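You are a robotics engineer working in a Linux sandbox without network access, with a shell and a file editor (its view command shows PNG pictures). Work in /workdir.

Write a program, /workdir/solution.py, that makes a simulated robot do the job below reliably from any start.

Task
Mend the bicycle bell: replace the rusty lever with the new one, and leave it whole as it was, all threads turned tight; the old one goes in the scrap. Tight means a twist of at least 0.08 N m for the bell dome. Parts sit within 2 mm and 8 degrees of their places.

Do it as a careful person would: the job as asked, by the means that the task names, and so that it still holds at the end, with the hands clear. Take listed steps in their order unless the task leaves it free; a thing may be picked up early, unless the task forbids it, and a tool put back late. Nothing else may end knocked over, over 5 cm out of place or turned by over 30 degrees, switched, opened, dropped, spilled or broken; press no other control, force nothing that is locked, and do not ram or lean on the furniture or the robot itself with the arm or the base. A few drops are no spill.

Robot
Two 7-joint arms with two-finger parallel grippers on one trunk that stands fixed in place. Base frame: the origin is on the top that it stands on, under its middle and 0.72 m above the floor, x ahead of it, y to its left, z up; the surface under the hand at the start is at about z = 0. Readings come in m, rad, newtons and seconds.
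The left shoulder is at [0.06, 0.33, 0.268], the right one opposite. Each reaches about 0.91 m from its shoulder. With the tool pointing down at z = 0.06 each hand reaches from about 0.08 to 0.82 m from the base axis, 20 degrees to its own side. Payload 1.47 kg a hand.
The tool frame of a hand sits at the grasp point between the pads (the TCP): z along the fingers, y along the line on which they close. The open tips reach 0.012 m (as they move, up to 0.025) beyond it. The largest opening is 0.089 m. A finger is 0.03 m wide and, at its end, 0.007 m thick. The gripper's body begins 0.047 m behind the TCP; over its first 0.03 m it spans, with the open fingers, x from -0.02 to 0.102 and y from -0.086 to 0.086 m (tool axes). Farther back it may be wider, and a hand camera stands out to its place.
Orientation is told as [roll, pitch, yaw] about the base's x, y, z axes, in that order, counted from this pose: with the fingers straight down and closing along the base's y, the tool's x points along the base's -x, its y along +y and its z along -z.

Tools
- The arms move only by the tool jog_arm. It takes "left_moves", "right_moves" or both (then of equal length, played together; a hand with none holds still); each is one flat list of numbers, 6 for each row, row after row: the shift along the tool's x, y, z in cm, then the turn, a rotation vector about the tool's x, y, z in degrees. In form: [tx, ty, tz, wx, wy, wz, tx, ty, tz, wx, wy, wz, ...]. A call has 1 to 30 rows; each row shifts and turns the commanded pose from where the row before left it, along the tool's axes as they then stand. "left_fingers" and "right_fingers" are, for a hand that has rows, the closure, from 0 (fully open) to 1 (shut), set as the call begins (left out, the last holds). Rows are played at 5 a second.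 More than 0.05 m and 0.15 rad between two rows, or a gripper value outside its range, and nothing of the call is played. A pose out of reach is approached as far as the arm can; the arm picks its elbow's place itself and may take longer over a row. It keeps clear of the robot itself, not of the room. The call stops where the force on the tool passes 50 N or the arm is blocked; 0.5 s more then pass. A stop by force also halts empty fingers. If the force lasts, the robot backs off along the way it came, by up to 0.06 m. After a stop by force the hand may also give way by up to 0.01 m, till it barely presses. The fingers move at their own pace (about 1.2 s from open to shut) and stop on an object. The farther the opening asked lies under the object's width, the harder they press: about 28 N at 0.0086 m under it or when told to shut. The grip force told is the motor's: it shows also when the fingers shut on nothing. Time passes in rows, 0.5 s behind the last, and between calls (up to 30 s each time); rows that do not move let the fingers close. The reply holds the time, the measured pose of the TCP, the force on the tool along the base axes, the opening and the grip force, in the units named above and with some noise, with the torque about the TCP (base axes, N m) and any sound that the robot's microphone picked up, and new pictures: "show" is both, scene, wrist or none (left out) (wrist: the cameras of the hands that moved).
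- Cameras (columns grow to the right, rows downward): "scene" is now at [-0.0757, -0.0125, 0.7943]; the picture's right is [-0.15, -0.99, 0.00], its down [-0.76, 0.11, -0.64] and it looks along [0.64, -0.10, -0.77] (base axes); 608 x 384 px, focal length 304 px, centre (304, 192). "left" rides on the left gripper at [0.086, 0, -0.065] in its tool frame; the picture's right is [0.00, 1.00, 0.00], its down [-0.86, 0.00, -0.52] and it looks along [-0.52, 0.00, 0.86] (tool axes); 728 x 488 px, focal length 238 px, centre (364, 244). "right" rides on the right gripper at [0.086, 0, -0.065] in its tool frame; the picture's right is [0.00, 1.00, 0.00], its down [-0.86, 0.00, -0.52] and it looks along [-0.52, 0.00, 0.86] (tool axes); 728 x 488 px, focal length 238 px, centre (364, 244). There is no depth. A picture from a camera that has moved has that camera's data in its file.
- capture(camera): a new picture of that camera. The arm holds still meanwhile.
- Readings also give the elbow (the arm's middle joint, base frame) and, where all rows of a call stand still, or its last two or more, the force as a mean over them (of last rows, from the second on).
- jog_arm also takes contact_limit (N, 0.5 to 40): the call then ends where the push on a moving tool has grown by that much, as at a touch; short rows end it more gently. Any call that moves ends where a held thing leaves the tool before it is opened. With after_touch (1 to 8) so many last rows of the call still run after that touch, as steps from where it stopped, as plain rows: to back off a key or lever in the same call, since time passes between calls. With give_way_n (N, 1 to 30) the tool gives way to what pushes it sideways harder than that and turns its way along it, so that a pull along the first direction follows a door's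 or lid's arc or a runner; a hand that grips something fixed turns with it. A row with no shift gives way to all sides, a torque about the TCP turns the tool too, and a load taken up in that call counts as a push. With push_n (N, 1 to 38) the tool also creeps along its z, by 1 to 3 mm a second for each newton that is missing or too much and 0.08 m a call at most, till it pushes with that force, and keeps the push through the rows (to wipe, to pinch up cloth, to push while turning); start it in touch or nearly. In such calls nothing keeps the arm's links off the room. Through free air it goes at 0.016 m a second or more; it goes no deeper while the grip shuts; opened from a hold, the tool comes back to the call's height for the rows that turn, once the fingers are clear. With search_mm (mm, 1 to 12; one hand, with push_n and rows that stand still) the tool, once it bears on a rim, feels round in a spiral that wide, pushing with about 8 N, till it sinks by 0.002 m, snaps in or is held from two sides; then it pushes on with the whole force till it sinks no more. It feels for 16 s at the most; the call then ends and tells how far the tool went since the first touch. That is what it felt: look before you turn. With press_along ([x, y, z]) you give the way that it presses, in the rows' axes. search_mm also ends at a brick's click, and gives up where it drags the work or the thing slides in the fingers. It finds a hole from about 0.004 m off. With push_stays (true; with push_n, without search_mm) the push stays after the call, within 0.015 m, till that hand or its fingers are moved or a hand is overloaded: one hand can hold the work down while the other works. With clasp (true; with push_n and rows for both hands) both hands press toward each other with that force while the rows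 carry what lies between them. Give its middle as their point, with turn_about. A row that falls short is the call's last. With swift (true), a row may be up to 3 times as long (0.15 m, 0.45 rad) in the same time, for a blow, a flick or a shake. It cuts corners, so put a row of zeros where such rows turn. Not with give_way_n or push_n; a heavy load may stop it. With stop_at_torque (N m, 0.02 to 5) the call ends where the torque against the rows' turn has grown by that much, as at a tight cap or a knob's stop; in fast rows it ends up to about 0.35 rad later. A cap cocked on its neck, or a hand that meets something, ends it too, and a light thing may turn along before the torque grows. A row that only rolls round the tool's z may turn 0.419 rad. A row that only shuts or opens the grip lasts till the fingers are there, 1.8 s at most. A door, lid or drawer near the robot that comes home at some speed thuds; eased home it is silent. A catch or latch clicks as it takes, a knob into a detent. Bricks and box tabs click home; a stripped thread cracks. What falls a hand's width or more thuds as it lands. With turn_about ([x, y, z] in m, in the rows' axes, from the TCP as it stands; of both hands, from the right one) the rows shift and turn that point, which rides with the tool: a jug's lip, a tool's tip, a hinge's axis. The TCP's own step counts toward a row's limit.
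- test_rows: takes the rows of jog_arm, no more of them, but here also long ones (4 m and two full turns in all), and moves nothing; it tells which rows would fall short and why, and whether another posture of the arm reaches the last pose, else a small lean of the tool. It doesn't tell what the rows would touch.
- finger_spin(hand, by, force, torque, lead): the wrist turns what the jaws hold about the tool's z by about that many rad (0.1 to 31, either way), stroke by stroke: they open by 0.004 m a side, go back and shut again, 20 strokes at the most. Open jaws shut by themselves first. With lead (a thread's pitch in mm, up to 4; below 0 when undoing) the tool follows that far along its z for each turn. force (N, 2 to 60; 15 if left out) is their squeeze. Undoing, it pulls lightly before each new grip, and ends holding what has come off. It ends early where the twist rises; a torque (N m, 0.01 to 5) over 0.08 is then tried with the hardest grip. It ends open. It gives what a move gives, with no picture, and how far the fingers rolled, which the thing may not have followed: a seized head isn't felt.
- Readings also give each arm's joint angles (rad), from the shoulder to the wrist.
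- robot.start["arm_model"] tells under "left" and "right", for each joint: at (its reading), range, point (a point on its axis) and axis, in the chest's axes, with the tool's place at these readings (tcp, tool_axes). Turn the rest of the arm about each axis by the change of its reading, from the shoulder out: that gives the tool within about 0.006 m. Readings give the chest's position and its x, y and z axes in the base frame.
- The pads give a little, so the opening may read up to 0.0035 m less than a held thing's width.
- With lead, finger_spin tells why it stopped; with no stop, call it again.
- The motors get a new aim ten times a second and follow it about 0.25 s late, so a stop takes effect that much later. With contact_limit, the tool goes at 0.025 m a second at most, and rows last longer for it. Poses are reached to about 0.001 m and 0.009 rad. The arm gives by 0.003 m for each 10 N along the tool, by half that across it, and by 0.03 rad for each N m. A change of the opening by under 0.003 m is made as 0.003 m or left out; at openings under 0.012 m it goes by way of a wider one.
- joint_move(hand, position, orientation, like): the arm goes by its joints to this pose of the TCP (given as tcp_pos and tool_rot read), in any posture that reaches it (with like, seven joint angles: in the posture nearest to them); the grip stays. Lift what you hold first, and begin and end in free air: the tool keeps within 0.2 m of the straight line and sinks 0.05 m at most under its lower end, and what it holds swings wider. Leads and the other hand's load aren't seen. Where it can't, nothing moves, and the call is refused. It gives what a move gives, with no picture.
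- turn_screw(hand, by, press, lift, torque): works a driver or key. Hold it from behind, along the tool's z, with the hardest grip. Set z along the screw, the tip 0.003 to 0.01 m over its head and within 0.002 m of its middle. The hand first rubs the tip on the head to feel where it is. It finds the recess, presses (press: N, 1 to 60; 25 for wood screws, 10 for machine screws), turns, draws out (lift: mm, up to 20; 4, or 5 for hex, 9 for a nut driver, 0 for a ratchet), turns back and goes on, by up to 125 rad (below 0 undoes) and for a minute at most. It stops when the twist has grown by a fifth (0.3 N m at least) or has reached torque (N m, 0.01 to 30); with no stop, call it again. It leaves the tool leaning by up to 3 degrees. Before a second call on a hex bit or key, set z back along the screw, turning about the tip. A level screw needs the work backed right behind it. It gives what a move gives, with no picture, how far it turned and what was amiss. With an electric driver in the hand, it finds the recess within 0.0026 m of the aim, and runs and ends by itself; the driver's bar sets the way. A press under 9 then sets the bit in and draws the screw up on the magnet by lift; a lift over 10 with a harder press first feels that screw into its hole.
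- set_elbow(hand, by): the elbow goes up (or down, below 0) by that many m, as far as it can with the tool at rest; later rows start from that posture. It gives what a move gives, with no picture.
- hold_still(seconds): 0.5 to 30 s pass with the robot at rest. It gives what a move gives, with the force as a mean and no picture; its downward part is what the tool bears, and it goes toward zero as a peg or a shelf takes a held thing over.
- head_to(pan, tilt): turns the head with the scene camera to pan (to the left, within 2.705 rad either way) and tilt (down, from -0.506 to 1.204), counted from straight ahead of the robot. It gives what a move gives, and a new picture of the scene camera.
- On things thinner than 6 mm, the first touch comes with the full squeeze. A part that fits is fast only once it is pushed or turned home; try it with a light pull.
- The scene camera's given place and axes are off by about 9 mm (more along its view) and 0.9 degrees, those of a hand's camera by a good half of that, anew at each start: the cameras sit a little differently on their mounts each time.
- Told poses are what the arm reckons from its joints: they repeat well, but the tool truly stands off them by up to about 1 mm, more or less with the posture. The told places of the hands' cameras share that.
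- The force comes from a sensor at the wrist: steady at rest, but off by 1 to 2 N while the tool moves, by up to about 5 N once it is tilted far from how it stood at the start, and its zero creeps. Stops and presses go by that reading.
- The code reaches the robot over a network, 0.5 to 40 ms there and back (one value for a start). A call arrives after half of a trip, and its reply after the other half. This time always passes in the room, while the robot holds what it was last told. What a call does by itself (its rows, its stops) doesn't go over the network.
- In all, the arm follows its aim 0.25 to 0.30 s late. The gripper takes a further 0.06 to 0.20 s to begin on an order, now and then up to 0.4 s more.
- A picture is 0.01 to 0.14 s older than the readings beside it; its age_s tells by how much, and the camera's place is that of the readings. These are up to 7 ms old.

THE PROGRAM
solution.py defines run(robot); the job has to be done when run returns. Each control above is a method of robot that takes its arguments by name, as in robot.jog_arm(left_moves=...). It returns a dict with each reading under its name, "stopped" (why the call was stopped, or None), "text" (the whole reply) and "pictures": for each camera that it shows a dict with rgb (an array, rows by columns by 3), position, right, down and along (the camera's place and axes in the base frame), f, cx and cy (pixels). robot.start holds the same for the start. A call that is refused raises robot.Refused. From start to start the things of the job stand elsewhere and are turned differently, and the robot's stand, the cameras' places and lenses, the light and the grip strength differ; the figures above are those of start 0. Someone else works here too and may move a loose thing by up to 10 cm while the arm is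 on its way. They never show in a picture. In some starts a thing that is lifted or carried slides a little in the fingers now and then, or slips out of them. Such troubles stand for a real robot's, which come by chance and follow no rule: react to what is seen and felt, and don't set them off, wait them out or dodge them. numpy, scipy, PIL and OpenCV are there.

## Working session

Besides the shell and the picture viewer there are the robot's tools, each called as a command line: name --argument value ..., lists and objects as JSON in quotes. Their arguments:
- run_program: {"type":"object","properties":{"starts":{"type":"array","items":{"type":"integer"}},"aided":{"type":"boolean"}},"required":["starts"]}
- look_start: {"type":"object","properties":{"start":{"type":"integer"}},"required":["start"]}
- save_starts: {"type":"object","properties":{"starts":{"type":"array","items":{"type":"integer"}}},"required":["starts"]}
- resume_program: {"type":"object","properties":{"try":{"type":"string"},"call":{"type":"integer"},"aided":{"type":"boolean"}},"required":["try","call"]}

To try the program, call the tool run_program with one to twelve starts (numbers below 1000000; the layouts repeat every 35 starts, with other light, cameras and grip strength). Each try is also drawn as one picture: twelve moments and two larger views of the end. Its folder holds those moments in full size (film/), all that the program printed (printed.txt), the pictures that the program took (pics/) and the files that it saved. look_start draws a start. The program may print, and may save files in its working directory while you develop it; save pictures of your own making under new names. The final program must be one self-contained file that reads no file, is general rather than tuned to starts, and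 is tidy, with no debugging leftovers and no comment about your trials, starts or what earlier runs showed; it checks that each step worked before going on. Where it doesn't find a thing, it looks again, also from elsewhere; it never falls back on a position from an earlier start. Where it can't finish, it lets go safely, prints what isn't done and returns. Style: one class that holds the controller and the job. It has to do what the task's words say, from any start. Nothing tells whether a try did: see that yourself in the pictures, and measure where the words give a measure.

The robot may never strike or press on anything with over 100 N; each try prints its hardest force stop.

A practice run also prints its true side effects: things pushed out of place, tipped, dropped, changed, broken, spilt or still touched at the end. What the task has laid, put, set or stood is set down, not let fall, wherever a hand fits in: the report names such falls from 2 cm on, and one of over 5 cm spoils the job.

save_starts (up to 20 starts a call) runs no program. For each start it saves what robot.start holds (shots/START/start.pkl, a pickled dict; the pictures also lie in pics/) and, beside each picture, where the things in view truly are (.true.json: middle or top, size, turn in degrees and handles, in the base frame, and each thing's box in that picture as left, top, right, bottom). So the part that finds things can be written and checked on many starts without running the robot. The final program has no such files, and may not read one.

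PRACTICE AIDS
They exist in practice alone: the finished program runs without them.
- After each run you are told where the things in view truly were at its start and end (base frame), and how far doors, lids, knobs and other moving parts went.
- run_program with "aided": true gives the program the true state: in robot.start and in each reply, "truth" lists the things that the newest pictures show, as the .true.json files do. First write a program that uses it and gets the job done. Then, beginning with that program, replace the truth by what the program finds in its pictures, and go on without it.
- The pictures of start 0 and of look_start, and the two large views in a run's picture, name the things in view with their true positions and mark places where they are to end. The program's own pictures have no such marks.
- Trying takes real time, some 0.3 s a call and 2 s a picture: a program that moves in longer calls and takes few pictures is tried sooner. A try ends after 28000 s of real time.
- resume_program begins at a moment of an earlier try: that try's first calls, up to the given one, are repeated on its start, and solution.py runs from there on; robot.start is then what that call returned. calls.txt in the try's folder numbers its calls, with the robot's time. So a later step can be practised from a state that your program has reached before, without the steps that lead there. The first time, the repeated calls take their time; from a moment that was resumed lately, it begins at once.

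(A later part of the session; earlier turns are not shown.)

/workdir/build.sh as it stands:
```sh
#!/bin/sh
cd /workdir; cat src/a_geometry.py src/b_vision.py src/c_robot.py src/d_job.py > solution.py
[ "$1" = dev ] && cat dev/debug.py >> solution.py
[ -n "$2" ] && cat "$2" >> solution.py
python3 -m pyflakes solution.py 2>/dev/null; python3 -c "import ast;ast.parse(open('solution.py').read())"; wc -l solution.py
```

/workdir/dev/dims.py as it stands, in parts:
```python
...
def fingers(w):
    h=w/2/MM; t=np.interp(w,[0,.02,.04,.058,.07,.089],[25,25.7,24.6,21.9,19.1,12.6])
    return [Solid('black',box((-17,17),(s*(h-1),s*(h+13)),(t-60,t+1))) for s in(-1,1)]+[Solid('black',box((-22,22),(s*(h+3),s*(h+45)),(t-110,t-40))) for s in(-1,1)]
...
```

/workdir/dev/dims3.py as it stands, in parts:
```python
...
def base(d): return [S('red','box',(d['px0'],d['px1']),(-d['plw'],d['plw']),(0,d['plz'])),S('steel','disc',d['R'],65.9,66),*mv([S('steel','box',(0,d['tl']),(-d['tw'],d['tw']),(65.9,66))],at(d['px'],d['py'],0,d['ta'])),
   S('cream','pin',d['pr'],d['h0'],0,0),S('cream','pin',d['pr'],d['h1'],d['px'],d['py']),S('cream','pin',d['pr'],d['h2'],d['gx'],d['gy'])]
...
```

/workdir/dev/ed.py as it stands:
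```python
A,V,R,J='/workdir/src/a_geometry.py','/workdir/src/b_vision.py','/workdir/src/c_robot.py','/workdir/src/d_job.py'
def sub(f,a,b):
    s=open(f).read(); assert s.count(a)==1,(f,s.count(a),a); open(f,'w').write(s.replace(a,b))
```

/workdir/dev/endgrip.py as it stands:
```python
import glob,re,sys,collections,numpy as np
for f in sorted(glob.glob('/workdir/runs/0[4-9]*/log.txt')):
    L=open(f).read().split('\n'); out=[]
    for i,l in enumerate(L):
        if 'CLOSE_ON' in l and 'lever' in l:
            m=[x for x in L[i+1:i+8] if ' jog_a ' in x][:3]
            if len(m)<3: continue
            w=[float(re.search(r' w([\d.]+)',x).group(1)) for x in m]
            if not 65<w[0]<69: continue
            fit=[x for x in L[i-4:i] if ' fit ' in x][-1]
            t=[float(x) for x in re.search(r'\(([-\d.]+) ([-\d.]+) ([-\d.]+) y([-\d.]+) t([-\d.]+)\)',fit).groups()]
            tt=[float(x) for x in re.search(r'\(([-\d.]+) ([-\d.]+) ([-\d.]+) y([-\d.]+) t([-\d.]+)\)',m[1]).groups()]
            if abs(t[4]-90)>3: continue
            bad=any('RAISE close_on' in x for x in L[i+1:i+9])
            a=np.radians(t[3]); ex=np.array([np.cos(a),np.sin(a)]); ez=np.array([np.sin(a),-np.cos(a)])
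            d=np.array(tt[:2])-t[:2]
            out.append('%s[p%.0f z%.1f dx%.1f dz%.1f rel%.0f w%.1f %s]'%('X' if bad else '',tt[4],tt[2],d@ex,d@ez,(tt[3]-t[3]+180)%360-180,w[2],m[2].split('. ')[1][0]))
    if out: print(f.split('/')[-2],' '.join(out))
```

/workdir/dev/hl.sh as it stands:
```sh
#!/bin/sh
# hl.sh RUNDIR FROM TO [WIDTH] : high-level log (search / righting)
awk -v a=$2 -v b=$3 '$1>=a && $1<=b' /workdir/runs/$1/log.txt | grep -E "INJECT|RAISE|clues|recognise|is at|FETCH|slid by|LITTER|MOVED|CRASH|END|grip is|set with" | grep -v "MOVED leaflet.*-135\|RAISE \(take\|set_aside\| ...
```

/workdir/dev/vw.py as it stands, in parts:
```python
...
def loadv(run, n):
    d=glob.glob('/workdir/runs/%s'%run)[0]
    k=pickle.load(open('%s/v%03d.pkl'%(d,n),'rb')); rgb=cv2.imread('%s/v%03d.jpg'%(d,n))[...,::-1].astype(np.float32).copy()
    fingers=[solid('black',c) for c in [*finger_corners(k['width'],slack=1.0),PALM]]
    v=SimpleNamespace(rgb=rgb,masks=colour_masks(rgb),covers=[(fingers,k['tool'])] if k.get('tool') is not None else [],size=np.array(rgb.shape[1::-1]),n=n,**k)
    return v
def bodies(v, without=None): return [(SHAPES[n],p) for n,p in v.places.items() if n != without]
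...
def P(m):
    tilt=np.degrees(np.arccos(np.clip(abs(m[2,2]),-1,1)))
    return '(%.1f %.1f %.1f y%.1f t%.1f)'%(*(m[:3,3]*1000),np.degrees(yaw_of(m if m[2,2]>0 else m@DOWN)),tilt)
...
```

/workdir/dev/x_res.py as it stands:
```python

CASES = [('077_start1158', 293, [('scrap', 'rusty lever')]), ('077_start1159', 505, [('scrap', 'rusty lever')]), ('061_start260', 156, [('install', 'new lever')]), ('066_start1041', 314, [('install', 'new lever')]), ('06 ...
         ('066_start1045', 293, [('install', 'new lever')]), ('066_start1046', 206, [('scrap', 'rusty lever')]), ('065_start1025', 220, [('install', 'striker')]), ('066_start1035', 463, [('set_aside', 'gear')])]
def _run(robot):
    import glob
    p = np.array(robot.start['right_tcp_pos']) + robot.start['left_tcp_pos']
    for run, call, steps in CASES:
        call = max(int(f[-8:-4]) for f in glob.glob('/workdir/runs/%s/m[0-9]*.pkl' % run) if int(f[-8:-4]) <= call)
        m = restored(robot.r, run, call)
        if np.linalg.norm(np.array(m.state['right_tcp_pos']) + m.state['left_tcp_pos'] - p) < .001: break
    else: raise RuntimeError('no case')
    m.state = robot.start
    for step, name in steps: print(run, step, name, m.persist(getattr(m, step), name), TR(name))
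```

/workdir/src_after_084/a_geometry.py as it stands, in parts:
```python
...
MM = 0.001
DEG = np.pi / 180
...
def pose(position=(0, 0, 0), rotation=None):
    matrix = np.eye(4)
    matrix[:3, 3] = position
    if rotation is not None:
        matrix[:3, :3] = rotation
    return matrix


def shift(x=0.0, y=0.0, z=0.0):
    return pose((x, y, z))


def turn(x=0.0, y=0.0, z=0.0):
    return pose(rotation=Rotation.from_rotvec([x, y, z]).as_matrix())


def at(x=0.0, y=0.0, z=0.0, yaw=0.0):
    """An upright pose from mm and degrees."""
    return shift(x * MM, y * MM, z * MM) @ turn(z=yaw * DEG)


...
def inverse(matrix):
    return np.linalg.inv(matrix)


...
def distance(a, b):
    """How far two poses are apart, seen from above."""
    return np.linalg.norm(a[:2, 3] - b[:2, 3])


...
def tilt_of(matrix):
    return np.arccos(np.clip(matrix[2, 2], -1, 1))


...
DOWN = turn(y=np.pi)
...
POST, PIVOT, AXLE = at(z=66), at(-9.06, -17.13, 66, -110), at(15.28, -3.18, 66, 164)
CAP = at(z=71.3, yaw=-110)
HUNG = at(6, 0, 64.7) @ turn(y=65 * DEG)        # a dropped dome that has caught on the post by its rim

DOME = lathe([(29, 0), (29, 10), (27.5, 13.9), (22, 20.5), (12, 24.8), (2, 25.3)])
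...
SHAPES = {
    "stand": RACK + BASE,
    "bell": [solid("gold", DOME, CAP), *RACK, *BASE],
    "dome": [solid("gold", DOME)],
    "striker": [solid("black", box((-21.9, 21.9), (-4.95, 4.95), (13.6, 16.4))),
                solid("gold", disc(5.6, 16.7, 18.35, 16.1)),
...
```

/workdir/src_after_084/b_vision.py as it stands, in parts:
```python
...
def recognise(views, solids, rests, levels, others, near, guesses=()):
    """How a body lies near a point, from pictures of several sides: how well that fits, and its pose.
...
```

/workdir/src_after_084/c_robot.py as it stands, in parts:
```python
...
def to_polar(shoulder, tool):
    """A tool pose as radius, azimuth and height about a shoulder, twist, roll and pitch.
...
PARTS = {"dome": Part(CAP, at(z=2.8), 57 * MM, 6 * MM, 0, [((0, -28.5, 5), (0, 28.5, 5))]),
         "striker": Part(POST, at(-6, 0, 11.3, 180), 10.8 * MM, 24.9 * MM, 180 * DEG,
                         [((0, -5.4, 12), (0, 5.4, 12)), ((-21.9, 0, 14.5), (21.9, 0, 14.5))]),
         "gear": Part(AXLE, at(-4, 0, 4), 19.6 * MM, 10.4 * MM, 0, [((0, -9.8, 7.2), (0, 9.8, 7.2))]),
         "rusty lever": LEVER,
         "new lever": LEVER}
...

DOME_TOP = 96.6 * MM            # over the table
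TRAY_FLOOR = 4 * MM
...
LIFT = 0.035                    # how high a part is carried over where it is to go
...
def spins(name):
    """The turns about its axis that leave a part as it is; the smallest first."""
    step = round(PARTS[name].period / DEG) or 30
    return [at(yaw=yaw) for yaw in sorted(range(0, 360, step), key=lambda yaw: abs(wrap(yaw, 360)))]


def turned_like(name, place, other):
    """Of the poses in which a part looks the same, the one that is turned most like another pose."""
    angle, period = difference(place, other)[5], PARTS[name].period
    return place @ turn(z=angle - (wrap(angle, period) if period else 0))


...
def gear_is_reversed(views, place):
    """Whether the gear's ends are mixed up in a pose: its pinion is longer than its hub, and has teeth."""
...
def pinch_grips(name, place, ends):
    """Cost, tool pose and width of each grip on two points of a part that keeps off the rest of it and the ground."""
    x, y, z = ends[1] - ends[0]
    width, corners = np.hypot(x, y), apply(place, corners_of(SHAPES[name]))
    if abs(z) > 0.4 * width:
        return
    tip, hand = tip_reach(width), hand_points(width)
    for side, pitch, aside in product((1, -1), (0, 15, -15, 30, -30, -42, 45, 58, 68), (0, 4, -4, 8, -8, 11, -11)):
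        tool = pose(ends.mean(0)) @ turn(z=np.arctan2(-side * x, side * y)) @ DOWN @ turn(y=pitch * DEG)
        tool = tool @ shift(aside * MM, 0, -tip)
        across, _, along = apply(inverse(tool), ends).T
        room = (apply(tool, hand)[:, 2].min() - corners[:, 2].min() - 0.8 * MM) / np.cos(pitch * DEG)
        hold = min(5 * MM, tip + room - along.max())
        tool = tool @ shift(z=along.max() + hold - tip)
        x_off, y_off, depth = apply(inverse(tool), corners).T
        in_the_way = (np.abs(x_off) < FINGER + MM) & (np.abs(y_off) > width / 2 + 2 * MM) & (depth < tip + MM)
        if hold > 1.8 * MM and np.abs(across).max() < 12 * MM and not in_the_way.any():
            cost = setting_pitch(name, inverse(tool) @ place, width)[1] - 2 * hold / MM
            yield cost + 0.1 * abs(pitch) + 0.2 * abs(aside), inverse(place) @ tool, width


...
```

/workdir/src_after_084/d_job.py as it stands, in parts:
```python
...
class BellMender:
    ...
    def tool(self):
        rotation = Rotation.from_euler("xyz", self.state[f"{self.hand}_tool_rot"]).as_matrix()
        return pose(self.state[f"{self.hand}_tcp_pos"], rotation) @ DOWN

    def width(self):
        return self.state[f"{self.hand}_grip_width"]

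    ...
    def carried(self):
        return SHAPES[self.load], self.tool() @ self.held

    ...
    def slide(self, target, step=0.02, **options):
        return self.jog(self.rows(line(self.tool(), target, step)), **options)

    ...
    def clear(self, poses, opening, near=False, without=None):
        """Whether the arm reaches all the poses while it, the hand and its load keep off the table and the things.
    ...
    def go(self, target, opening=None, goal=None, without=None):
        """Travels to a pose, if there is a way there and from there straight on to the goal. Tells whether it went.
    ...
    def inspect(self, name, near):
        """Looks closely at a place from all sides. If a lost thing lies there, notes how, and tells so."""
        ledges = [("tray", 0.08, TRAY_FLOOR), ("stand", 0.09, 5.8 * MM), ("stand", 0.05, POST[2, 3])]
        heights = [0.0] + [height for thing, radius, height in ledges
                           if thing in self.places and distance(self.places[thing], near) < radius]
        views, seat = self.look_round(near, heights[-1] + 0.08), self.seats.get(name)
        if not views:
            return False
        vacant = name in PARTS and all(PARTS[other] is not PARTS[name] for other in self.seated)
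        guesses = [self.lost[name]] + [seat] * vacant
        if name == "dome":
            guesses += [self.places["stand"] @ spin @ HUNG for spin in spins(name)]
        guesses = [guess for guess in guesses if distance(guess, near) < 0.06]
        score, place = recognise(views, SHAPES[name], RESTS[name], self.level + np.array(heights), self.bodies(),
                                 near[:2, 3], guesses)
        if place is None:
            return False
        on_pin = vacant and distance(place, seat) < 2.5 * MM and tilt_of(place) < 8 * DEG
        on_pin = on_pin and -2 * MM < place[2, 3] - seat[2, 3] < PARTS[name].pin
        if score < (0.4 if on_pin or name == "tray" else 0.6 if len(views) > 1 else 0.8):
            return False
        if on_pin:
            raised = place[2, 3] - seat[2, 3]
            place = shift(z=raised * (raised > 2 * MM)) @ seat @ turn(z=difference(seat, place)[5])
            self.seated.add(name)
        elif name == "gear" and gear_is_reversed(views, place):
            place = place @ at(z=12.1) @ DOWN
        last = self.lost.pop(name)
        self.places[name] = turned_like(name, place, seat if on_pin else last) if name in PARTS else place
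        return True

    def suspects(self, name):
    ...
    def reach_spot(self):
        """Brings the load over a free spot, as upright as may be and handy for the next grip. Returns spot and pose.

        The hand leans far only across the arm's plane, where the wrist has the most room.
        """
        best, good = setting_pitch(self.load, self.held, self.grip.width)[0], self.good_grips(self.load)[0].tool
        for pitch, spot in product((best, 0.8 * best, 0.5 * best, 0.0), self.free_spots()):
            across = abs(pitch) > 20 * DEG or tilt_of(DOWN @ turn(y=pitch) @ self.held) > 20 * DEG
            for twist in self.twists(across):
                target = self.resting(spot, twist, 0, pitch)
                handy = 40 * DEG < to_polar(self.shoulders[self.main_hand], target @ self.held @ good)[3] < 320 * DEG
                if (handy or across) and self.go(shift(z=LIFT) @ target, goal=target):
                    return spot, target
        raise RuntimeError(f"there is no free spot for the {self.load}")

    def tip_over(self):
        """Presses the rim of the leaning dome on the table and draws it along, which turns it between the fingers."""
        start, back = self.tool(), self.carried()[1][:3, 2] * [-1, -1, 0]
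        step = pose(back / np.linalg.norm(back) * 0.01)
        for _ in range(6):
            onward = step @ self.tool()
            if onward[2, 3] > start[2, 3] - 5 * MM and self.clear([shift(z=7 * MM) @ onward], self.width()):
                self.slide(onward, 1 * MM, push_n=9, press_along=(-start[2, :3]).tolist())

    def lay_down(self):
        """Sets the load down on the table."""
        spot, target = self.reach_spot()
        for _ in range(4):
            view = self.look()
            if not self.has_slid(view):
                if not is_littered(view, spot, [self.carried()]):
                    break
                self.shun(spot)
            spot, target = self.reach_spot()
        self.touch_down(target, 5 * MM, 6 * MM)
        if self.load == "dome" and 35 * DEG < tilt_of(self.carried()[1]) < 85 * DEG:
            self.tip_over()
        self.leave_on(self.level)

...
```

View /workdir/view/w.png

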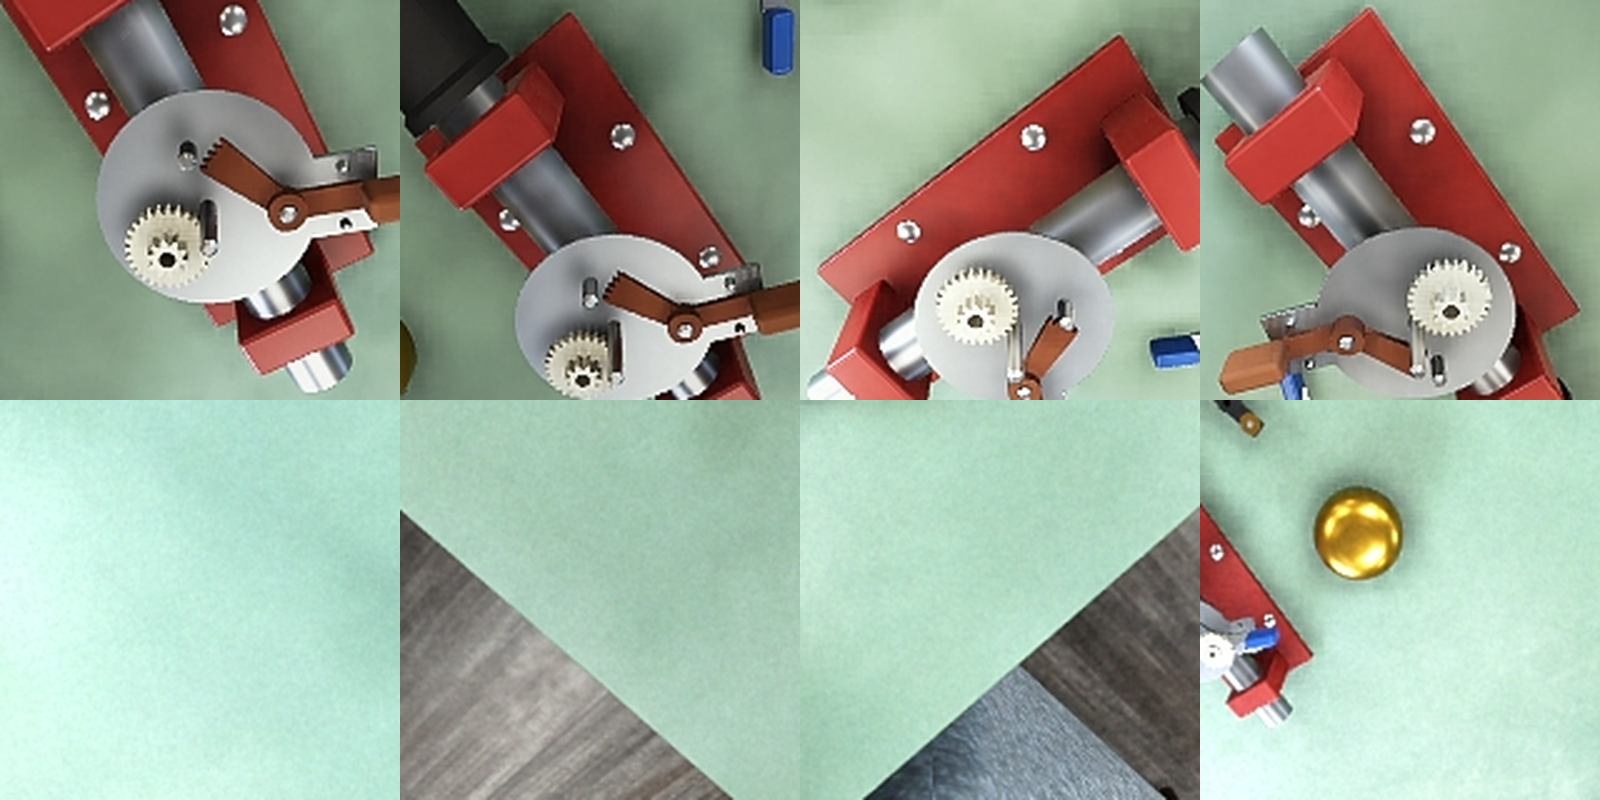

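```bash
cd /workdir && for f in runs/0[3-9]*/log.txt; do awk -v f=$f '/SEARCH gear/{s=1} s&&/gear TRUE|gear .*TRUE|is at/{match($0,/TRUE.*/); t=substr($0,RSTART,RLENGTH); if(t!=l){print f, $1, t}; l=t; s=0}' $f; done | awk '{z=$6+0; if(z>0.03) print}' | sed 's/runs.//; s/.log.txt//' | head -40; for f in runs/0[3-9]*/log.txt; do grep -c "INJECT gear\|RAISE [a-z_]* the gear slipped" $f >/dev/null && grep "INJECT gear" $f; done | wc -l; sed -n 50,63p dev/debug.py; sed -n 76,82p dev/debug.py; ls dev
```

```text
034_start4 502 TRUE [0.244, -0.341, 0.106] y-95.0 t0
034_start5 1249 TRUE [0.508, -0.064, 0.105] y-77.0 t0
042_start132 159 TRUE [0.451, 0.136, 0.072] y102.0 t0
042_start209 299 TRUE [0.277, -0.315, 0.072] y-123.0 t0
047_start222 207 TRUE [0.565, -0.073, 0.072] y-13.0 t0
063_start317 221 TRUE [0.522, 0.277, 0.072] y47.0 t0
066_start1038 181 TRUE [0.565, -0.073, 0.072] y18.0 t0
076_start1123 152 TRUE [0.277, -0.315, 0.072] y-87.0 t0
077_start1163 155 TRUE [0.277, -0.315, 0.072] y-69.0 t0
077_start1166 322 TRUE [0.277, -0.315, 0.072] y-78.0 t0
085_start1198 185 TRUE [0.293, -0.297, 0.072] y153.0 t180
085_start1200 361 TRUE [0.541, -0.087, 0.078] y-19.0 t0
40
NOM = pose((.086, 0, -.065), Rotation.from_matrix(np.array([[0, 1, 0], [-.857, 0, -.515], [-.515, 0, .857]]).T).as_matrix())
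def fit(views, solids, place, spread, *a, **k):
    o = _fit(views, solids, place, spread, *a, **k); mount = k.get('mount')
    if len(views) == 1 and any(solids is SHAPES[n] for n in ('bell', 'stand')) or G.quiet: return o
    name = [n for n, s in SHAPES.items() if s is solids] or ['base']
    log('  fit', name[0], 'v%d' % getattr(views[-1], 'n', -1), 'share %.2f' % o[1], P(o[0]), 'moved', N(difference(place, o[0])), '' if mount is None else 'mount ' + N(difference(NOM, o[2])), TR(name[0]))
    return o
_recognise = recognise
def recognise(views, solids, *a, **k):
    G.quiet = True
    try: o = _recognise(views, solids, *a, **k)
    finally: G.quiet = False
    log('  recognise', [v.n for v in views], '%.2f' % o[0], P(o[1])); return o
_clues = BellMender.clues
def look(self):
    v = _look(self); v.n = G.n; G.n += 1
    cv2.imwrite('v%03d.jpg' % v.n, v.rgb[..., ::-1].astype("uint8"), [cv2.IMWRITE_JPEG_QUALITY, 97, cv2.IMWRITE_JPEG_SAMPLING_FACTOR, cv2.IMWRITE_JPEG_SAMPLING_FACTOR_444])
    pickle.dump(dict(carrier=v.carrier, mount=self.mounts[self.hand], elbow=self.state[self.hand + '_elbow'], camera=v.camera, focal=v.focal, centre=v.centre, tool=self.tool(), width=self.width(), places=dict(self.places), load=self.load, held=self.held, truth=dict(G.truth), level=self.level, hand=self.hand, seated=set(self.seated)), open('v%03d.pkl' % v.n, 'wb'))
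    pickle.dump({k: x for k, x in self.__dict__.items() if k not in ('robot', 'state', 'grip')} | {'grip': self.grip and tuple(self.grip), 'state': {k: x for k, x in self.state.items() if k not in ('pictures', 'truth')}}, open('m%04d.pkl' % G.calls, 'wb'))
    log('  look v%d' % v.n); return v
BellMender.look = look
S.pkl
ba.py
bend.npy
bend.py
core.py
cov.py
d_job_old.py
debug.py
dims.pkl
dims.py
dims2.py
dims3.py
e1.py
ed.py
endgrip.py
fk.py
flips.py
gears.pkl
geo.py
hl.sh
kin.py
layouts.py
lg.sh
lib.py
mont.py
near.py
src_v1
stub.py
t.py
t1.py
t2.py
t_conf.py
t_gear.py
t_gear2.py
t_gear3.py
t_leaf.py
t_look.py
t_moved.py
t_pitch.py
t_plan.py
t_rec.py
t_ripple.py
t_slid.py
t_slid2.py
t_tray.py
verdict.py
vw.py
why.py
why2.py
x_caught.py
x_drag.py
x_drop.py
x_gear.py
x_grid.py
x_hung.py
x_lean.py
x_mc.py
x_near.py
x_open.py
x_paths.py
x_res.py
x_right.py
x_roll.py
x_slip.py
x_stuck.py
x_survey.py
```

```bash
cd /workdir && cat dev/vw.py | head -30; cat dev/t_rec.py | head -30; sh dev/hl.sh 085_start1200 320 425 150 | grep -v "clues"
```

```text
import sys, pickle, glob, os
src=''.join(open('/workdir/src/%s.py'%n).read() for n in ('a_geometry','b_vision','c_robot'))
exec(src, globals())
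def loadv(run, n):
    d=glob.glob('/workdir/runs/%s'%run)[0]
    k=pickle.load(open('%s/v%03d.pkl'%(d,n),'rb')); rgb=cv2.imread('%s/v%03d.jpg'%(d,n))[...,::-1].astype(np.float32).copy()
    fingers=[solid('black',c) for c in [*finger_corners(k['width'],slack=1.0),PALM]]
    v=SimpleNamespace(rgb=rgb,masks=colour_masks(rgb),covers=[(fingers,k['tool'])] if k.get('tool') is not None else [],size=np.array(rgb.shape[1::-1]),n=n,**k)
    return v
def bodies(v, without=None): return [(SHAPES[n],p) for n,p in v.places.items() if n != without]
def draw(v,items,s=6,pad=14,others=(),lines=True,box_=None):
    A=[]; P=[]
    for so,T in items:
        P.append(project(v,apply(T,corners_of(so))))
        if lines: A.append(project(v,apply(T,outline(v,so,T,list(others))[0])))
    P=np.concatenate(P); x0,y0=np.maximum(P.min(0)-pad,0).astype(int); x1,y1=(P.max(0)+pad).astype(int)
    if box_ is not None: x0,y0,x1,y1=box_
    im=cv2.resize(v.rgb[y0:y1,x0:x1,::-1].astype('uint8'),None,fx=s,fy=s,interpolation=cv2.INTER_CUBIC)
    for a in A:
        for x,y in (a-[x0,y0]+.5)*s-.5: cv2.circle(im,(int(round(x)),int(round(y))),1,(255,0,255),-1)
    return im
def tile(L,cols,w,h,out):
    o=[]
    for i in L:
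        k=min(w/i.shape[1],h/i.shape[0]); i=cv2.resize(i,None,fx=k,fy=k,interpolation=cv2.INTER_AREA if k<1 else cv2.INTER_CUBIC)[:h,:w]; o.append(cv2.copyMakeBorder(i,0,h-i.shape[0],0,w-i.shape[1],0))
    while len(o)%cols: o.append(o[0]*0)
    cv2.imwrite(out,np.vstack([np.hstack(o[k:k+cols]) for k in range(0,len(o),cols)]))
def P(m):
    tilt=np.degrees(np.arccos(np.clip(abs(m[2,2]),-1,1)))
    return '(%.1f %.1f %.1f y%.1f t%.1f)'%(*(m[:3,3]*1000),np.degrees(yaw_of(m if m[2,2]>0 else m@DOWN)),tilt)
exec(open('/workdir/dev/vw.py').read())
import re,time
L=[]
for f in sorted(glob.glob('/workdir/runs/022_*/log.txt')):
    run=f.split('/')[-2]
    for l in open(f):
        m=re.search(r'DROP (.*?) +(over)? *\(.*views (\[.*?\]) TRUE (\[.*?\]) y(\S+) t(\d+)',l)
        if not m or eval(m[4])[2]>.1: continue
        name=m[1]; c=np.array(eval(m[4])); V=[loadv(run,n) for n in eval(m[3])]
        oth=[(SHAPES[n],p) for n,p in V[0].places.items() if n in ('stand','tray') or n in V[0].seated]
        t=time.time(); so=SHAPES[name]; lv=V[0].level
        wide=sorted([p for v in V for up in PARTS[name].rests for p in sightings(v,so,stances(so,up,lv,30),oth,V[0].places['stand'][:2,3],.6)],key=lambda p:-p[0])
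        w=' '.join('%.2f%s'%(s,'*' if np.linalg.norm(middle_of(so,p)[:2,3]-c[:2])<.02 else '') for s,p in wide[:1]+[q for q in wide if np.linalg.norm(middle_of(so,q[1])[:2,3]-c[:2])>.02][:1])
        t1=time.time()
        sh,p=recognise(V,so,PARTS[name].rests,[lv],oth,c)
        per=' '.join('%.2f'%recognise(V,so,[up],[lv],oth,c)[0] for up in PARTS[name].rests)
        if p is None: print(run,name,'none',w); continue
        g=loose_grips(name,p); pt=lambda T: np.degrees(np.arctan2(T[2,0],-T[2,2]))
        e=''
        if g:
            h=inverse(g[0].tool); pp,cost=setting_pitch(name,h,g[0].width); T=DOWN@turn(y=pp)
            e='%d grips w%.0f %.0f>%.0f tilt %.0f fall %.0f'%(len(g),g[0].width*1e3,pt(p@g[0].tool),pp/DEG,tilt_of(T@h)/DEG,1e3*(bottom_of(so,T@h)-apply(T,hand_points(g[0].width))[:,2].min()))
        print(run[9:],name[:7],'wide',w,'| %.2f [%s]'%(sh,per),'t%.0f/%s'%(tilt_of(p)/DEG,m[6]),'bot %.1f'%(1e3*(bottom_of(so,p)-lv)),'d',np.round((middle_of(so,p)[:3,3]-c)*1e3).astype(int),'%.0f+%.0fs'%(t1-t,(time.time()-t1)/2),e)
323 INJECT gear (529 -92 99 y150 t0)
324 MOVED double gear [0.53,-0.093,0.105] -12 1 -> [0.541,-0.087,0.078] -19 0
346 recognise [50,51,52,53] 0.30 (585 -38 10 y47 t90)
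377 recognise [58,59,60,61] 0.00 None
392 recognise [62,63,64,65] 0.33 (575 -45 11 y3 t0)
423 recognise [66,67,68,69] 0.24 (528 -69 65 y0 t0)
```

```bash
cd /workdir && cat > dev/t_base.py <<'E'
exec(open('/workdir/dev/vw.py').read())
import time
for run,ns in (('085_start1198',[52,53,54,55]),('085_start1200',[66,67,68,69]),('085_start1200',[96,97,98,99])):
    V=[loadv(run,n) for n in ns]; st=V[0].places['stand']; oth=bodies(V[0]); print(run,[P(v.tool) for v in V][0])
    for pitch in (7,9,11):
        g=[st@POST@at(x,y) for x,y in product(np.arange(-2,3)*pitch*1.0 if pitch>8 else np.arange(-3,4)*pitch,repeat=2) if 0<np.hypot(x,y)<24]
        t=time.time(); s,p=recognise(V,SHAPES['gear'],[],[V[0].level],oth,st[:2,3],g)
        print(pitch,len(g),'%.2f'%s,P(p),gear_is_reversed(V,p),'%.0fs'%(time.time()-t))
    for g in (st@PIVOT@at(z=6.1),):
        s,p=recognise(V,SHAPES['gear'],[],[V[0].level],oth,st[:2,3],[g]); print('pivot %.2f'%s,P(p),gear_is_reversed(V,p))
E
python3 dev/t_base.py
```

```text
085_start1198 (278.7 -351.7 84.9 y39.0 t0.2)
7 36 0.51 (292.8 -296.2 65.0 y-84.9 t0.0) True 18s
9 20 0.48 (291.2 -297.2 65.4 y-95.6 t6.4) True 10s
11 12 0.46 (292.2 -296.9 64.5 y-91.7 t6.6) True 6s
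pivot 0.14 (263.4 -290.3 71.1 y165.3 t0.0) True
085_start1200 (520.1 -40.7 144.7 y76.7 t0.3)
7 36 0.71 (540.9 -87.1 72.5 y13.2 t1.3) False 14s
9 20 0.71 (540.8 -87.2 72.5 y-10.1 t1.8) False 8s
11 12 0.34 (547.5 -89.9 65.7 y-0.8 t0.0) False 6s
pivot 0.76 (540.8 -87.0 71.8 y-115.9 t0.0) False
085_start1200 (515.9 -99.7 144.9 y71.9 t0.2)
7 36 0.65 (540.5 -87.2 71.9 y-15.9 t2.1) False 14s
9 20 0.42 (540.4 -90.6 65.7 y-4.2 t0.0) True 8s
11 12 0.64 (540.6 -87.2 71.9 y-6.7 t1.7) False 5s
pivot 0.76 (540.7 -87.0 71.8 y-105.0 t0.0) False
```

```bash
cd /workdir && python3 - <<'E'
exec(open('/workdir/dev/ed.py').read())
sub(A, """HUNG = at(6, 0, 64.7) @ turn(y=65 * DEG)        # a dropped dome that has caught on the post by its rim
""", "")
sub(R, """DOME_TOP = 96.6 * MM """, """# Poses in the stand in which a dropped part is not found by its colours: the dome hung on the post by its rim,
# and the pale gear on the pale base.
GEAR_FLIP = at(z=12.1) @ DOWN
PERCHES = {"dome": [at(yaw=yaw) @ at(6, 0, 64.7) @ turn(y=65 * DEG) for yaw in range(0, 360, 30)],
           "gear": [spot @ side for side in (np.eye(4), GEAR_FLIP) for spot in (PIVOT @ at(z=6.1), *(
               POST @ at(x, y) for x, y in product(range(-24, 25, 8), repeat=2) if np.hypot(x, y) < 25))]}

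DOME_TOP = 96.6 * MM """)
sub(J, """        guesses = [self.lost[name]] + [seat] * vacant
        if name == "dome":
            guesses += [self.places["stand"] @ spin @ HUNG for spin in spins(name)]
        guesses = [guess for guess in guesses if distance(guess, near) < 0.06]
""", """        last, perches = self.lost[name], [self.places["stand"] @ perch for perch in PERCHES.get(name, ())]
        guesses = [guess for guess in [last, *perches] + [seat] * vacant if distance(guess, near) < 0.06]
""")
sub(J, """            place = place @ at(z=12.1) @ DOWN
        last = self.lost.pop(name)
        self.places[name] = turned_like(name, place, seat if on_pin else last) if name in PARTS else place
        return True
""", """            place = place @ GEAR_FLIP
        del self.lost[name]
        self.places[name] = turned_like(name, place, seat if on_pin else last) if name in PARTS else place
        moved = self.places[name] @ inverse(last)
        self.misses = [moved @ miss if distance(miss, last) < 0.04 else miss for miss in self.misses]
        return True
""")
sub(R, """            yield cost + 0.1 * abs(pitch) + 0.2 * abs(aside), inverse(place) @ tool, width
""", """            yield cost + 0.1 * abs(pitch) + 0.2 * abs(aside) + 30 * (abs(aside) > 8), inverse(place) @ tool, width
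""")
sub(J, """                handy = 40 * DEG < to_polar(self.shoulders[self.main_hand], target @ self.held @ good)[3] < 320 * DEG
                if (handy or across) and self.go(shift(z=LIFT) @ target, goal=target):
                    return spot, target
        raise RuntimeError(f"there is no free spot for the {self.load}")

    def tip_over(self):
        \"\"\"Presses the rim of the leaning dome on the table and draws it along, which turns it between the fingers.\"\"\"
        start, back = self.tool(), self.carried()[1][:3, 2] * [-1, -1, 0]
        step = pose(back / np.linalg.norm(back) * 0.01)
        for _ in range(6):
            onward = step @ self.tool()
            if onward[2, 3] > start[2, 3] - 5 * MM and self.clear([shift(z=7 * MM) @ onward], self.width()):
                self.slide(onward, 1 * MM, push_n=9, press_along=(-start[2, :3]).tolist())
""", """                handy = 40 * DEG < to_polar(self.shoulders[self.main_hand], target @ self.held @ good)[3] < 320 * DEG
                steps = self.tipping(target)
                roomy = not steps or self.clear([shift(z=7 * MM) @ reduce(np.dot, steps) @ target], self.width())
                if (handy or across) and roomy and self.go(shift(z=LIFT) @ target, goal=target):
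                    return spot, target
        raise RuntimeError(f"there is no free spot for the {self.load}")

    def tipping(self, tool):
        \"\"\"The level shifts that tip the load over from a tool pose; none unless it is the dome and leans far.\"\"\"
        place = tool @ self.held
        back = place[:3, 2] * [-1, -1, 0]
        leans = self.load == "dome" and 35 * DEG < tilt_of(place) < 85 * DEG
        return [pose(back / np.linalg.norm(back) * 0.01)] * 6 if leans else []

    def tip_over(self):
        \"\"\"Presses the rim of the leaning dome on the table and draws it along, which turns it between the fingers.\"\"\"
        start = self.tool()
        for step in self.tipping(start):
            if self.tool()[2, 3] > start[2, 3] - 5 * MM:
                self.slide(step @ self.tool(), 1 * MM, push_n=9, press_along=(-start[2, :3]).tolist())
""")
sub(J, """        if self.load == "dome" and 35 * DEG < tilt_of(self.carried()[1]) < 85 * DEG:
            self.tip_over()
""", """        self.tip_over()
""")
E
grep -n "tipping\|reduce" src/*.py; awk 'length>120' src/*.py
```

```text
src/d_job.py:666:                steps = self.tipping(target)
src/d_job.py:667:                roomy = not steps or self.clear([shift(z=7 * MM) @ reduce(np.dot, steps) @ target], self.width())
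src/d_job.py:672:    def tipping(self, tool):
src/d_job.py:682:        for step in self.tipping(start):
```

```bash
cd /workdir && python3 - <<'E'
exec(open('/workdir/dev/ed.py').read())
sub(J, """                steps = self.tipping(target)
                roomy = not steps or self.clear([shift(z=7 * MM) @ reduce(np.dot, steps) @ target], self.width())
""", """                way = self.tipping(target)
                roomy = not way.any() or self.clear([shift(z=7 * MM) @ pose(way) @ target], self.width())
""")
sub(J, """        \"\"\"The level shifts that tip the load over from a tool pose; none unless it is the dome and leans far.\"\"\"
        place = tool @ self.held
        back = place[:3, 2] * [-1, -1, 0]
        leans = self.load == "dome" and 35 * DEG < tilt_of(place) < 85 * DEG
        return [pose(back / np.linalg.norm(back) * 0.01)] * 6 if leans else []
""", """        \"\"\"The level shift that tips the load over from a tool pose; nil unless it is the dome and leans far.\"\"\"
        place = tool @ self.held
        if self.load == "dome" and 35 * DEG < tilt_of(place) < 85 * DEG:
            return place[:3, 2] * [-0.06, -0.06, 0] / np.sin(tilt_of(place))
        return np.zeros(3)
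""")
sub(J, """        start = self.tool()
        for step in self.tipping(start):
            if self.tool()[2, 3] > start[2, 3] - 5 * MM:
                self.slide(step @ self.tool(), 1 * MM, push_n=9, press_along=(-start[2, :3]).tolist())
""", """        start, way = self.tool(), self.tipping(self.tool())
        for _ in range(6):
            if way.any() and self.tool()[2, 3] > start[2, 3] - 5 * MM:
                self.slide(pose(way / 6) @ self.tool(), 1 * MM, push_n=9, press_along=(-start[2, :3]).tolist())
""")
s=open('/workdir/dev/x_res.py').read()
s=s.replace("CASES = [","CASES = [('085_start1193', 136, [('set_aside', 'dome')]), ('085_start1192', 312, [('install', 'new lever')]), ('085_start1198', 185, [('set_aside', 'gear')]), ('085_start1200', 346, [('install', 'gear')]),\n         ",1)
open('/workdir/dev/x_res.py','w').write(s)
E
awk 'length>120' src/*.py; ./build.sh dev dev/x_res.py; for r in 085_start1193:136 085_start1192:312 085_start1198:185 085_start1200:346; do ls runs/${r%:*}/m*.pkl | sed 's/.*m0*//; s/.pkl//' | awk -v c=${r#*:} '$1<=c{l=$1} END{print l}'; done; sed -n 112,121p dev/debug.py
```

```text
1902 solution.py
136
312
185
346
    except (Exception, Cap) as e: log('CRASH', traceback.format_exc()); print('CRASH', repr(e))
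    log('END real %.0f s cpu %.0f' % (time.time() - t0, time.process_time()))

def restored(robot, run, call):
    r = Spy(robot); d = pickle.load(open('/workdir/runs/%s/m%04d.pkl' % (run, call), 'rb'))
    m = BellMender.__new__(BellMender); G.me = m; m.__dict__.update(d); m.robot = r; m.grip = d['grip'] and Grip(*d['grip']); G.calls = call
    return m

import sys as _sys
COV = set()
```

resume_program --try "085_start1193" --call 136 --aided true

```text
start 1193: the program ran to its end; ended at 305 s after 86 calls; force stops 0; side effects: none; picture: runs/086_start1193/film.png
truly, at the start (base frame, m): new lever middle [0.344, -0.134, 0.007], turned -54.0 degrees; bell dome middle [0.28, -0.3, 0.084], turned -90.0 degrees; rusty lever middle [0.252, -0.294, 0.073], turned -90.0 degrees; bikebell scrap top [0.29, -0.56, 0.004], turned -90.0 degrees; scrap middle [0.29, -0.56, 0.012], turned -90.0 degrees; leaflet middle [0.573, -0.303, 0.133], turned -82.0 degrees
truly, at the end (base frame, m): new lever middle [0.344, -0.134, 0.007], turned -54.0 degrees; double gear middle [0.277, -0.315, 0.072], turned -90.0 degrees; striker middle [0.28, -0.3, 0.075], turned -88.0 degrees; bell dome middle [0.382, -0.3, 0.013], turned -62.0 degrees; rusty lever middle [0.252, -0.294, 0.073], turned -90.0 degrees; bikebell scrap top [0.29, -0.56, 0.004], turned -90.0 degrees; leaflet middle [0.573, -0.303, 0.133], turned -82.0 degrees; scrap middle [0.29, -0.56, 0.012], turned -90.0 degrees
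085_start1193 set_aside dome True TRUE [0.382, -0.3, 0.013] y-62.0 t0
```

resume_program --try "085_start1192" --call 312 --aided true

```text
start 1192: the program ran to its end; ended at 1350 s after 521 calls; force stops 0; side effects: none; picture: runs/087_start1192/film.png
truly, at the start (base frame, m): new lever middle [0.538, 0.09, 0.007], turned -49.0 degrees; bell dome middle [0.509, 0.269, 0.084], turned 45.0 degrees; rusty lever middle [0.525, 0.245, 0.073], turned 45.0 degrees; bikebell scrap top [0.686, 0.46, 0.004], turned 45.0 degrees; leaflet middle [0.365, 0.476, 0.133], turned 58.0 degrees
truly, at the end (base frame, m): new lever middle [0.525, 0.245, 0.073], turned 45.0 degrees; double gear middle [0.34, 0.16, 0.006], turned 21.0 degrees; striker middle [0.44, 0.14, 0.009], turned 27.0 degrees; bell dome middle [0.52, 0.4, 0.013], turned 62.0 degrees; rusty lever middle [0.683, 0.454, 0.015], turned -169.0 degrees; bikebell scrap top [0.686, 0.46, 0.004], turned 45.0 degrees; leaflet middle [0.365, 0.476, 0.133], turned 58.0 degrees; scrap middle [0.686, 0.46, 0.012], turned 45.0 degrees
Mishap: the fingers did not get hold of the new lever.
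Mishap: the new lever slipped out of the fingers.
Mishap: the fingers did not get hold of the new lever.
Mishap: the fingers did not get hold of the new lever.
Mishap: the fingers did not get hold of the new lever.
Mishap: the fingers did not get hold of the new lever.
Mishap: the fingers did not get hold of the new lever.
Mishap: the fingers did not get hold of the new lever.
Mishap: the fingers did not get hold of the new lever.
Mishap: the fingers did not get hold of the new lever.
Mishap: the new lever slipped out of the fingers.
085_start1192 install new lever True TRUE [0.525, 0.245, 0.073] y45.0 t0
```

resume_program --try "085_start1198" --call 185 --aided true

```text
start 1198: the program ran to its end; ended at 562 s after 199 calls; force stops 0; side effects: none; picture: runs/088_start1198/film.png
truly, at the start (base frame, m): new lever middle [0.186, -0.336, 0.007], turned 172.0 degrees; bell dome middle [0.28, -0.3, 0.084], turned -90.0 degrees; rusty lever middle [0.252, -0.294, 0.073], turned -90.0 degrees; bikebell scrap top [0.29, -0.56, 0.004], turned -90.0 degrees; leaflet middle [0.529, -0.359, 0.133], turned -88.0 degrees; scrap middle [0.29, -0.56, 0.012], turned -90.0 degrees
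truly, at the end (base frame, m): new lever middle [0.186, -0.336, 0.007], turned 172.0 degrees; double gear middle [0.302, -0.158, 0.006], turned 90.0 degrees; striker middle [0.362, -0.4, 0.009], turned -113.0 degrees; bell dome middle [0.402, -0.323, 0.013], turned -108.0 degrees; rusty lever middle [0.252, -0.294, 0.073], turned -90.0 degrees; bikebell scrap top [0.29, -0.56, 0.004], turned -90.0 degrees; leaflet middle [0.53, -0.359, 0.133], turned -88.0 degrees; scrap middle [0.29, -0.56, 0.012], turned -90.0 degrees
085_start1198 set_aside gear True TRUE [0.302, -0.158, 0.006] y90.0 t0
```

resume_program --try "085_start1200" --call 346 --aided true

```text
start 1200: the program ran to its end; ended at 583 s after 35 calls; force stops 0; side effects: none; picture: runs/089_start1200/film.png
truly, at the start (base frame, m): new lever middle [0.522, 0.028, 0.007], turned -62.0 degrees; bell dome middle [0.55, -0.07, 0.084], turned 0.0 degrees; rusty lever middle [0.544, -0.098, 0.073], turned 0.0 degrees; bikebell scrap top [0.81, -0.06, 0.004], turned 0.0 degrees; leaflet middle [0.638, 0.235, 0.133], turned -7.0 degrees
truly, at the end (base frame, m): new lever middle [0.544, -0.098, 0.073], turned 0.0 degrees; double gear middle [0.565, -0.074, 0.072], turned -68.0 degrees; striker middle [0.641, -0.159, 0.009], turned -164.0 degrees; bell dome middle [0.539, -0.18, 0.013], turned -138.0 degrees; rusty lever middle [0.822, -0.045, 0.015], turned 30.0 degrees; bikebell scrap top [0.81, -0.06, 0.004], turned 0.0 degrees; scrap middle [0.81, -0.06, 0.012], turned 0.0 degrees; leaflet middle [0.638, 0.235, 0.133], turned -7.0 degrees
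085_start1200 install gear True TRUE [0.565, -0.074, 0.072] y-68.0 t0
```

```bash
cd /workdir && python3 dev/endgrip.py | grep 087_ | tr ']' '\n' | cut -c1-80; sh dev/hl.sh 087_start1192 312 900 130 | grep -v "recognise\|FETCH\|clues" | head -50
```

```text
087_start1192 X[p0 z22.2 dx7.0 dz11.6 rel84 w45.6 l
 [p15 z25.8 dx10.2 dz-0.0 rel84 w55.5 l
 X[p15 z25.0 dx8.2 dz8.6 rel84 w45.9 l
 X[p15 z25.3 dx7.9 dz8.5 rel84 w45.6 l
 X[p30 z27.5 dx8.1 dz4.4 rel84 w43.2 l
 X[p15 z26.1 dx7.2 dz7.9 rel-96 w45.6 l
 X[p0 z23.1 dx10.1 dz-7.5 rel84 w45.9 l
 X[p0 z23.1 dx7.7 dz12.4 rel84 w45.3 l
 X[p0 z23.7 dx7.5 dz8.0 rel84 w44.7 l
 X[p0 z23.0 dx7.3 dz11.8 rel84 w45.6 l
 [p30 z26.9 dx8.1 dz3.9 rel84 w56.1 l
 [p0 z22.9 dx5.9 dz-4.0 rel96 w57.9 l

327 is at (547 150 4 y167 t90) tilt 90 mid (539 159 11 y0 t0) False TRUE [0.54,0.159,0.011] y-12 t90
336 MOVED new lever [0.54,0.159,0.011] -12 90 -> [0.54,0.155,0.021] 160 90
336 RAISE close_on the fingers did not get hold of the new lever
337 MOVED new lever [0.54,0.155,0.021] 160 90 -> [0.544,0.153,0.011] -22 90
358 is at (549 143 4 y158 t90) tilt 90 mid (542 152 11 y0 t0) False TRUE [0.544,0.153,0.011] y-22 t90
369 RAISE reach_spot the new lever slipped out of the fingers
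370 MOVED new lever [0.589,0.07,0.015] -59 74 -> [0.591,0.074,0.011] -22 90
404 is at (597 64 4 y157 t90) tilt 90 mid (589 74 11 y0 t0) False TRUE [0.591,0.074,0.011] y-22 t90
413 MOVED new lever [0.591,0.074,0.011] -22 90 -> [0.591,0.07,0.02] 149 90
413 RAISE close_on the fingers did not get hold of the new lever
414 MOVED new lever [0.591,0.07,0.02] 149 90 -> [0.59,0.069,0.011] -35 90
433 is at (594 58 4 y145 t90) tilt 90 mid (588 68 11 y0 t0) False TRUE [0.59,0.069,0.011] y-35 t90
439 MOVED new lever [0.59,0.069,0.011] -35 90 -> [0.594,0.069,0.013] -21 98
440 MOVED new lever [0.594,0.069,0.013] -21 98 -> [0.593,0.067,0.011] -35 90
450 MOVED new lever [0.593,0.067,0.011] -35 90 -> [0.592,0.057,0.011] -55 90
450 RAISE close_on the fingers did not get hold of the new lever
471 is at (591 45 4 y125 t90) tilt 90 mid (587 56 11 y0 t0) False TRUE [0.592,0.057,0.011] y-55 t90
479 MOVED new lever [0.592,0.057,0.011] -55 90 -> [0.593,0.055,0.022] 119 90
479 RAISE close_on the fingers did not get hold of the new lever
480 MOVED new lever [0.593,0.055,0.022] 119 90 -> [0.593,0.054,0.017] -64 90
481 MOVED new lever [0.593,0.054,0.017] -64 90 -> [0.591,0.054,0.011] -68 90
501 is at (587 43 4 y112 t90) tilt 90 mid (586 53 11 y0 t0) False TRUE [0.591,0.054,0.011] y-68 t90
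518 MOVED new lever [0.591,0.055,0.011] -69 90 -> [0.591,0.052,0.021] 108 90
518 RAISE close_on the fingers did not get hold of the new lever
519 MOVED new lever [0.591,0.052,0.021] 108 90 -> [0.59,0.051,0.011] -76 90
540 is at (585 41 4 y104 t90) tilt 90 mid (585 50 11 y0 t0) False TRUE [0.589,0.051,0.011] y-76 t90
548 MOVED new lever [0.589,0.051,0.011] -76 90 -> [0.584,0.049,0.02] 88 90
548 RAISE close_on the fingers did not get hold of the new lever
549 MOVED new lever [0.584,0.049,0.02] 88 90 -> [0.582,0.049,0.011] -101 90
570 is at (573 41 5 y79 t89) tilt 89 mid (581 49 12 y0 t0) False TRUE [0.582,0.049,0.011] y-101 t90
577 MOVED new lever [0.582,0.049,0.011] -101 90 -> [0.583,0.051,0.013] -101 90
614 is at (531 152 5 y70 t89) tilt 89 mid (540 159 12 y0 t0) False TRUE [0.54,0.158,0.011] y-110 t90
622 MOVED new lever [0.54,0.158,0.011] -110 90 -> [0.539,0.158,0.021] 64 90
622 RAISE close_on the fingers did not get hold of the new lever
623 MOVED new lever [0.539,0.158,0.021] 64 90 -> [0.538,0.159,0.011] -119 90
644 is at (527 154 5 y61 t89) tilt 89 mid (537 161 12 y0 t0) False TRUE [0.538,0.159,0.011] y-119 t90
652 MOVED new lever [0.538,0.159,0.011] -119 90 -> [0.535,0.158,0.021] 54 90
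652 RAISE close_on the fingers did not get hold of the new lever
653 MOVED new lever [0.535,0.158,0.021] 54 90 -> [0.534,0.158,0.011] -130 90
673 is at (523 156 5 y50 t89) tilt 89 mid (533 161 12 y0 t0) False TRUE [0.534,0.158,0.011] y-130 t90
681 MOVED new lever [0.533,0.157,0.012] -130 90 -> [0.542,0.163,0.011] -140 90
700 is at (530 163 4 y40 t90) tilt 90 mid (540 167 11 y0 t0) False TRUE [0.542,0.163,0.011] y-140 t90
708 MOVED new lever [0.542,0.163,0.011] -140 90 -> [0.533,0.165,0.011] -154 90
708 RAISE close_on the fingers did not get hold of the new lever
728 is at (521 168 4 y26 t90) tilt 90 mid (531 170 11 y0 t0) False TRUE [0.533,0.165,0.011] y-154 t90
741 RAISE reach_spot the new lever slipped out of the fingers
776 is at (476 132 14 y60 t90) tilt 90 mid (478 140 9 y0 t0) False TRUE [0.474,0.141,0.005] y-120 t90
792 MOVED new lever [0.54,0.162,0.015] 117 48 -> [0.539,0.161,0.007] 111 0
810 is at (529 154 -0 y1 t0) tilt 0 mid (538 161 6 y0 t0) False TRUE [0.539,0.161,0.007] y111 t0
833 END real 825 s cpu 153
```

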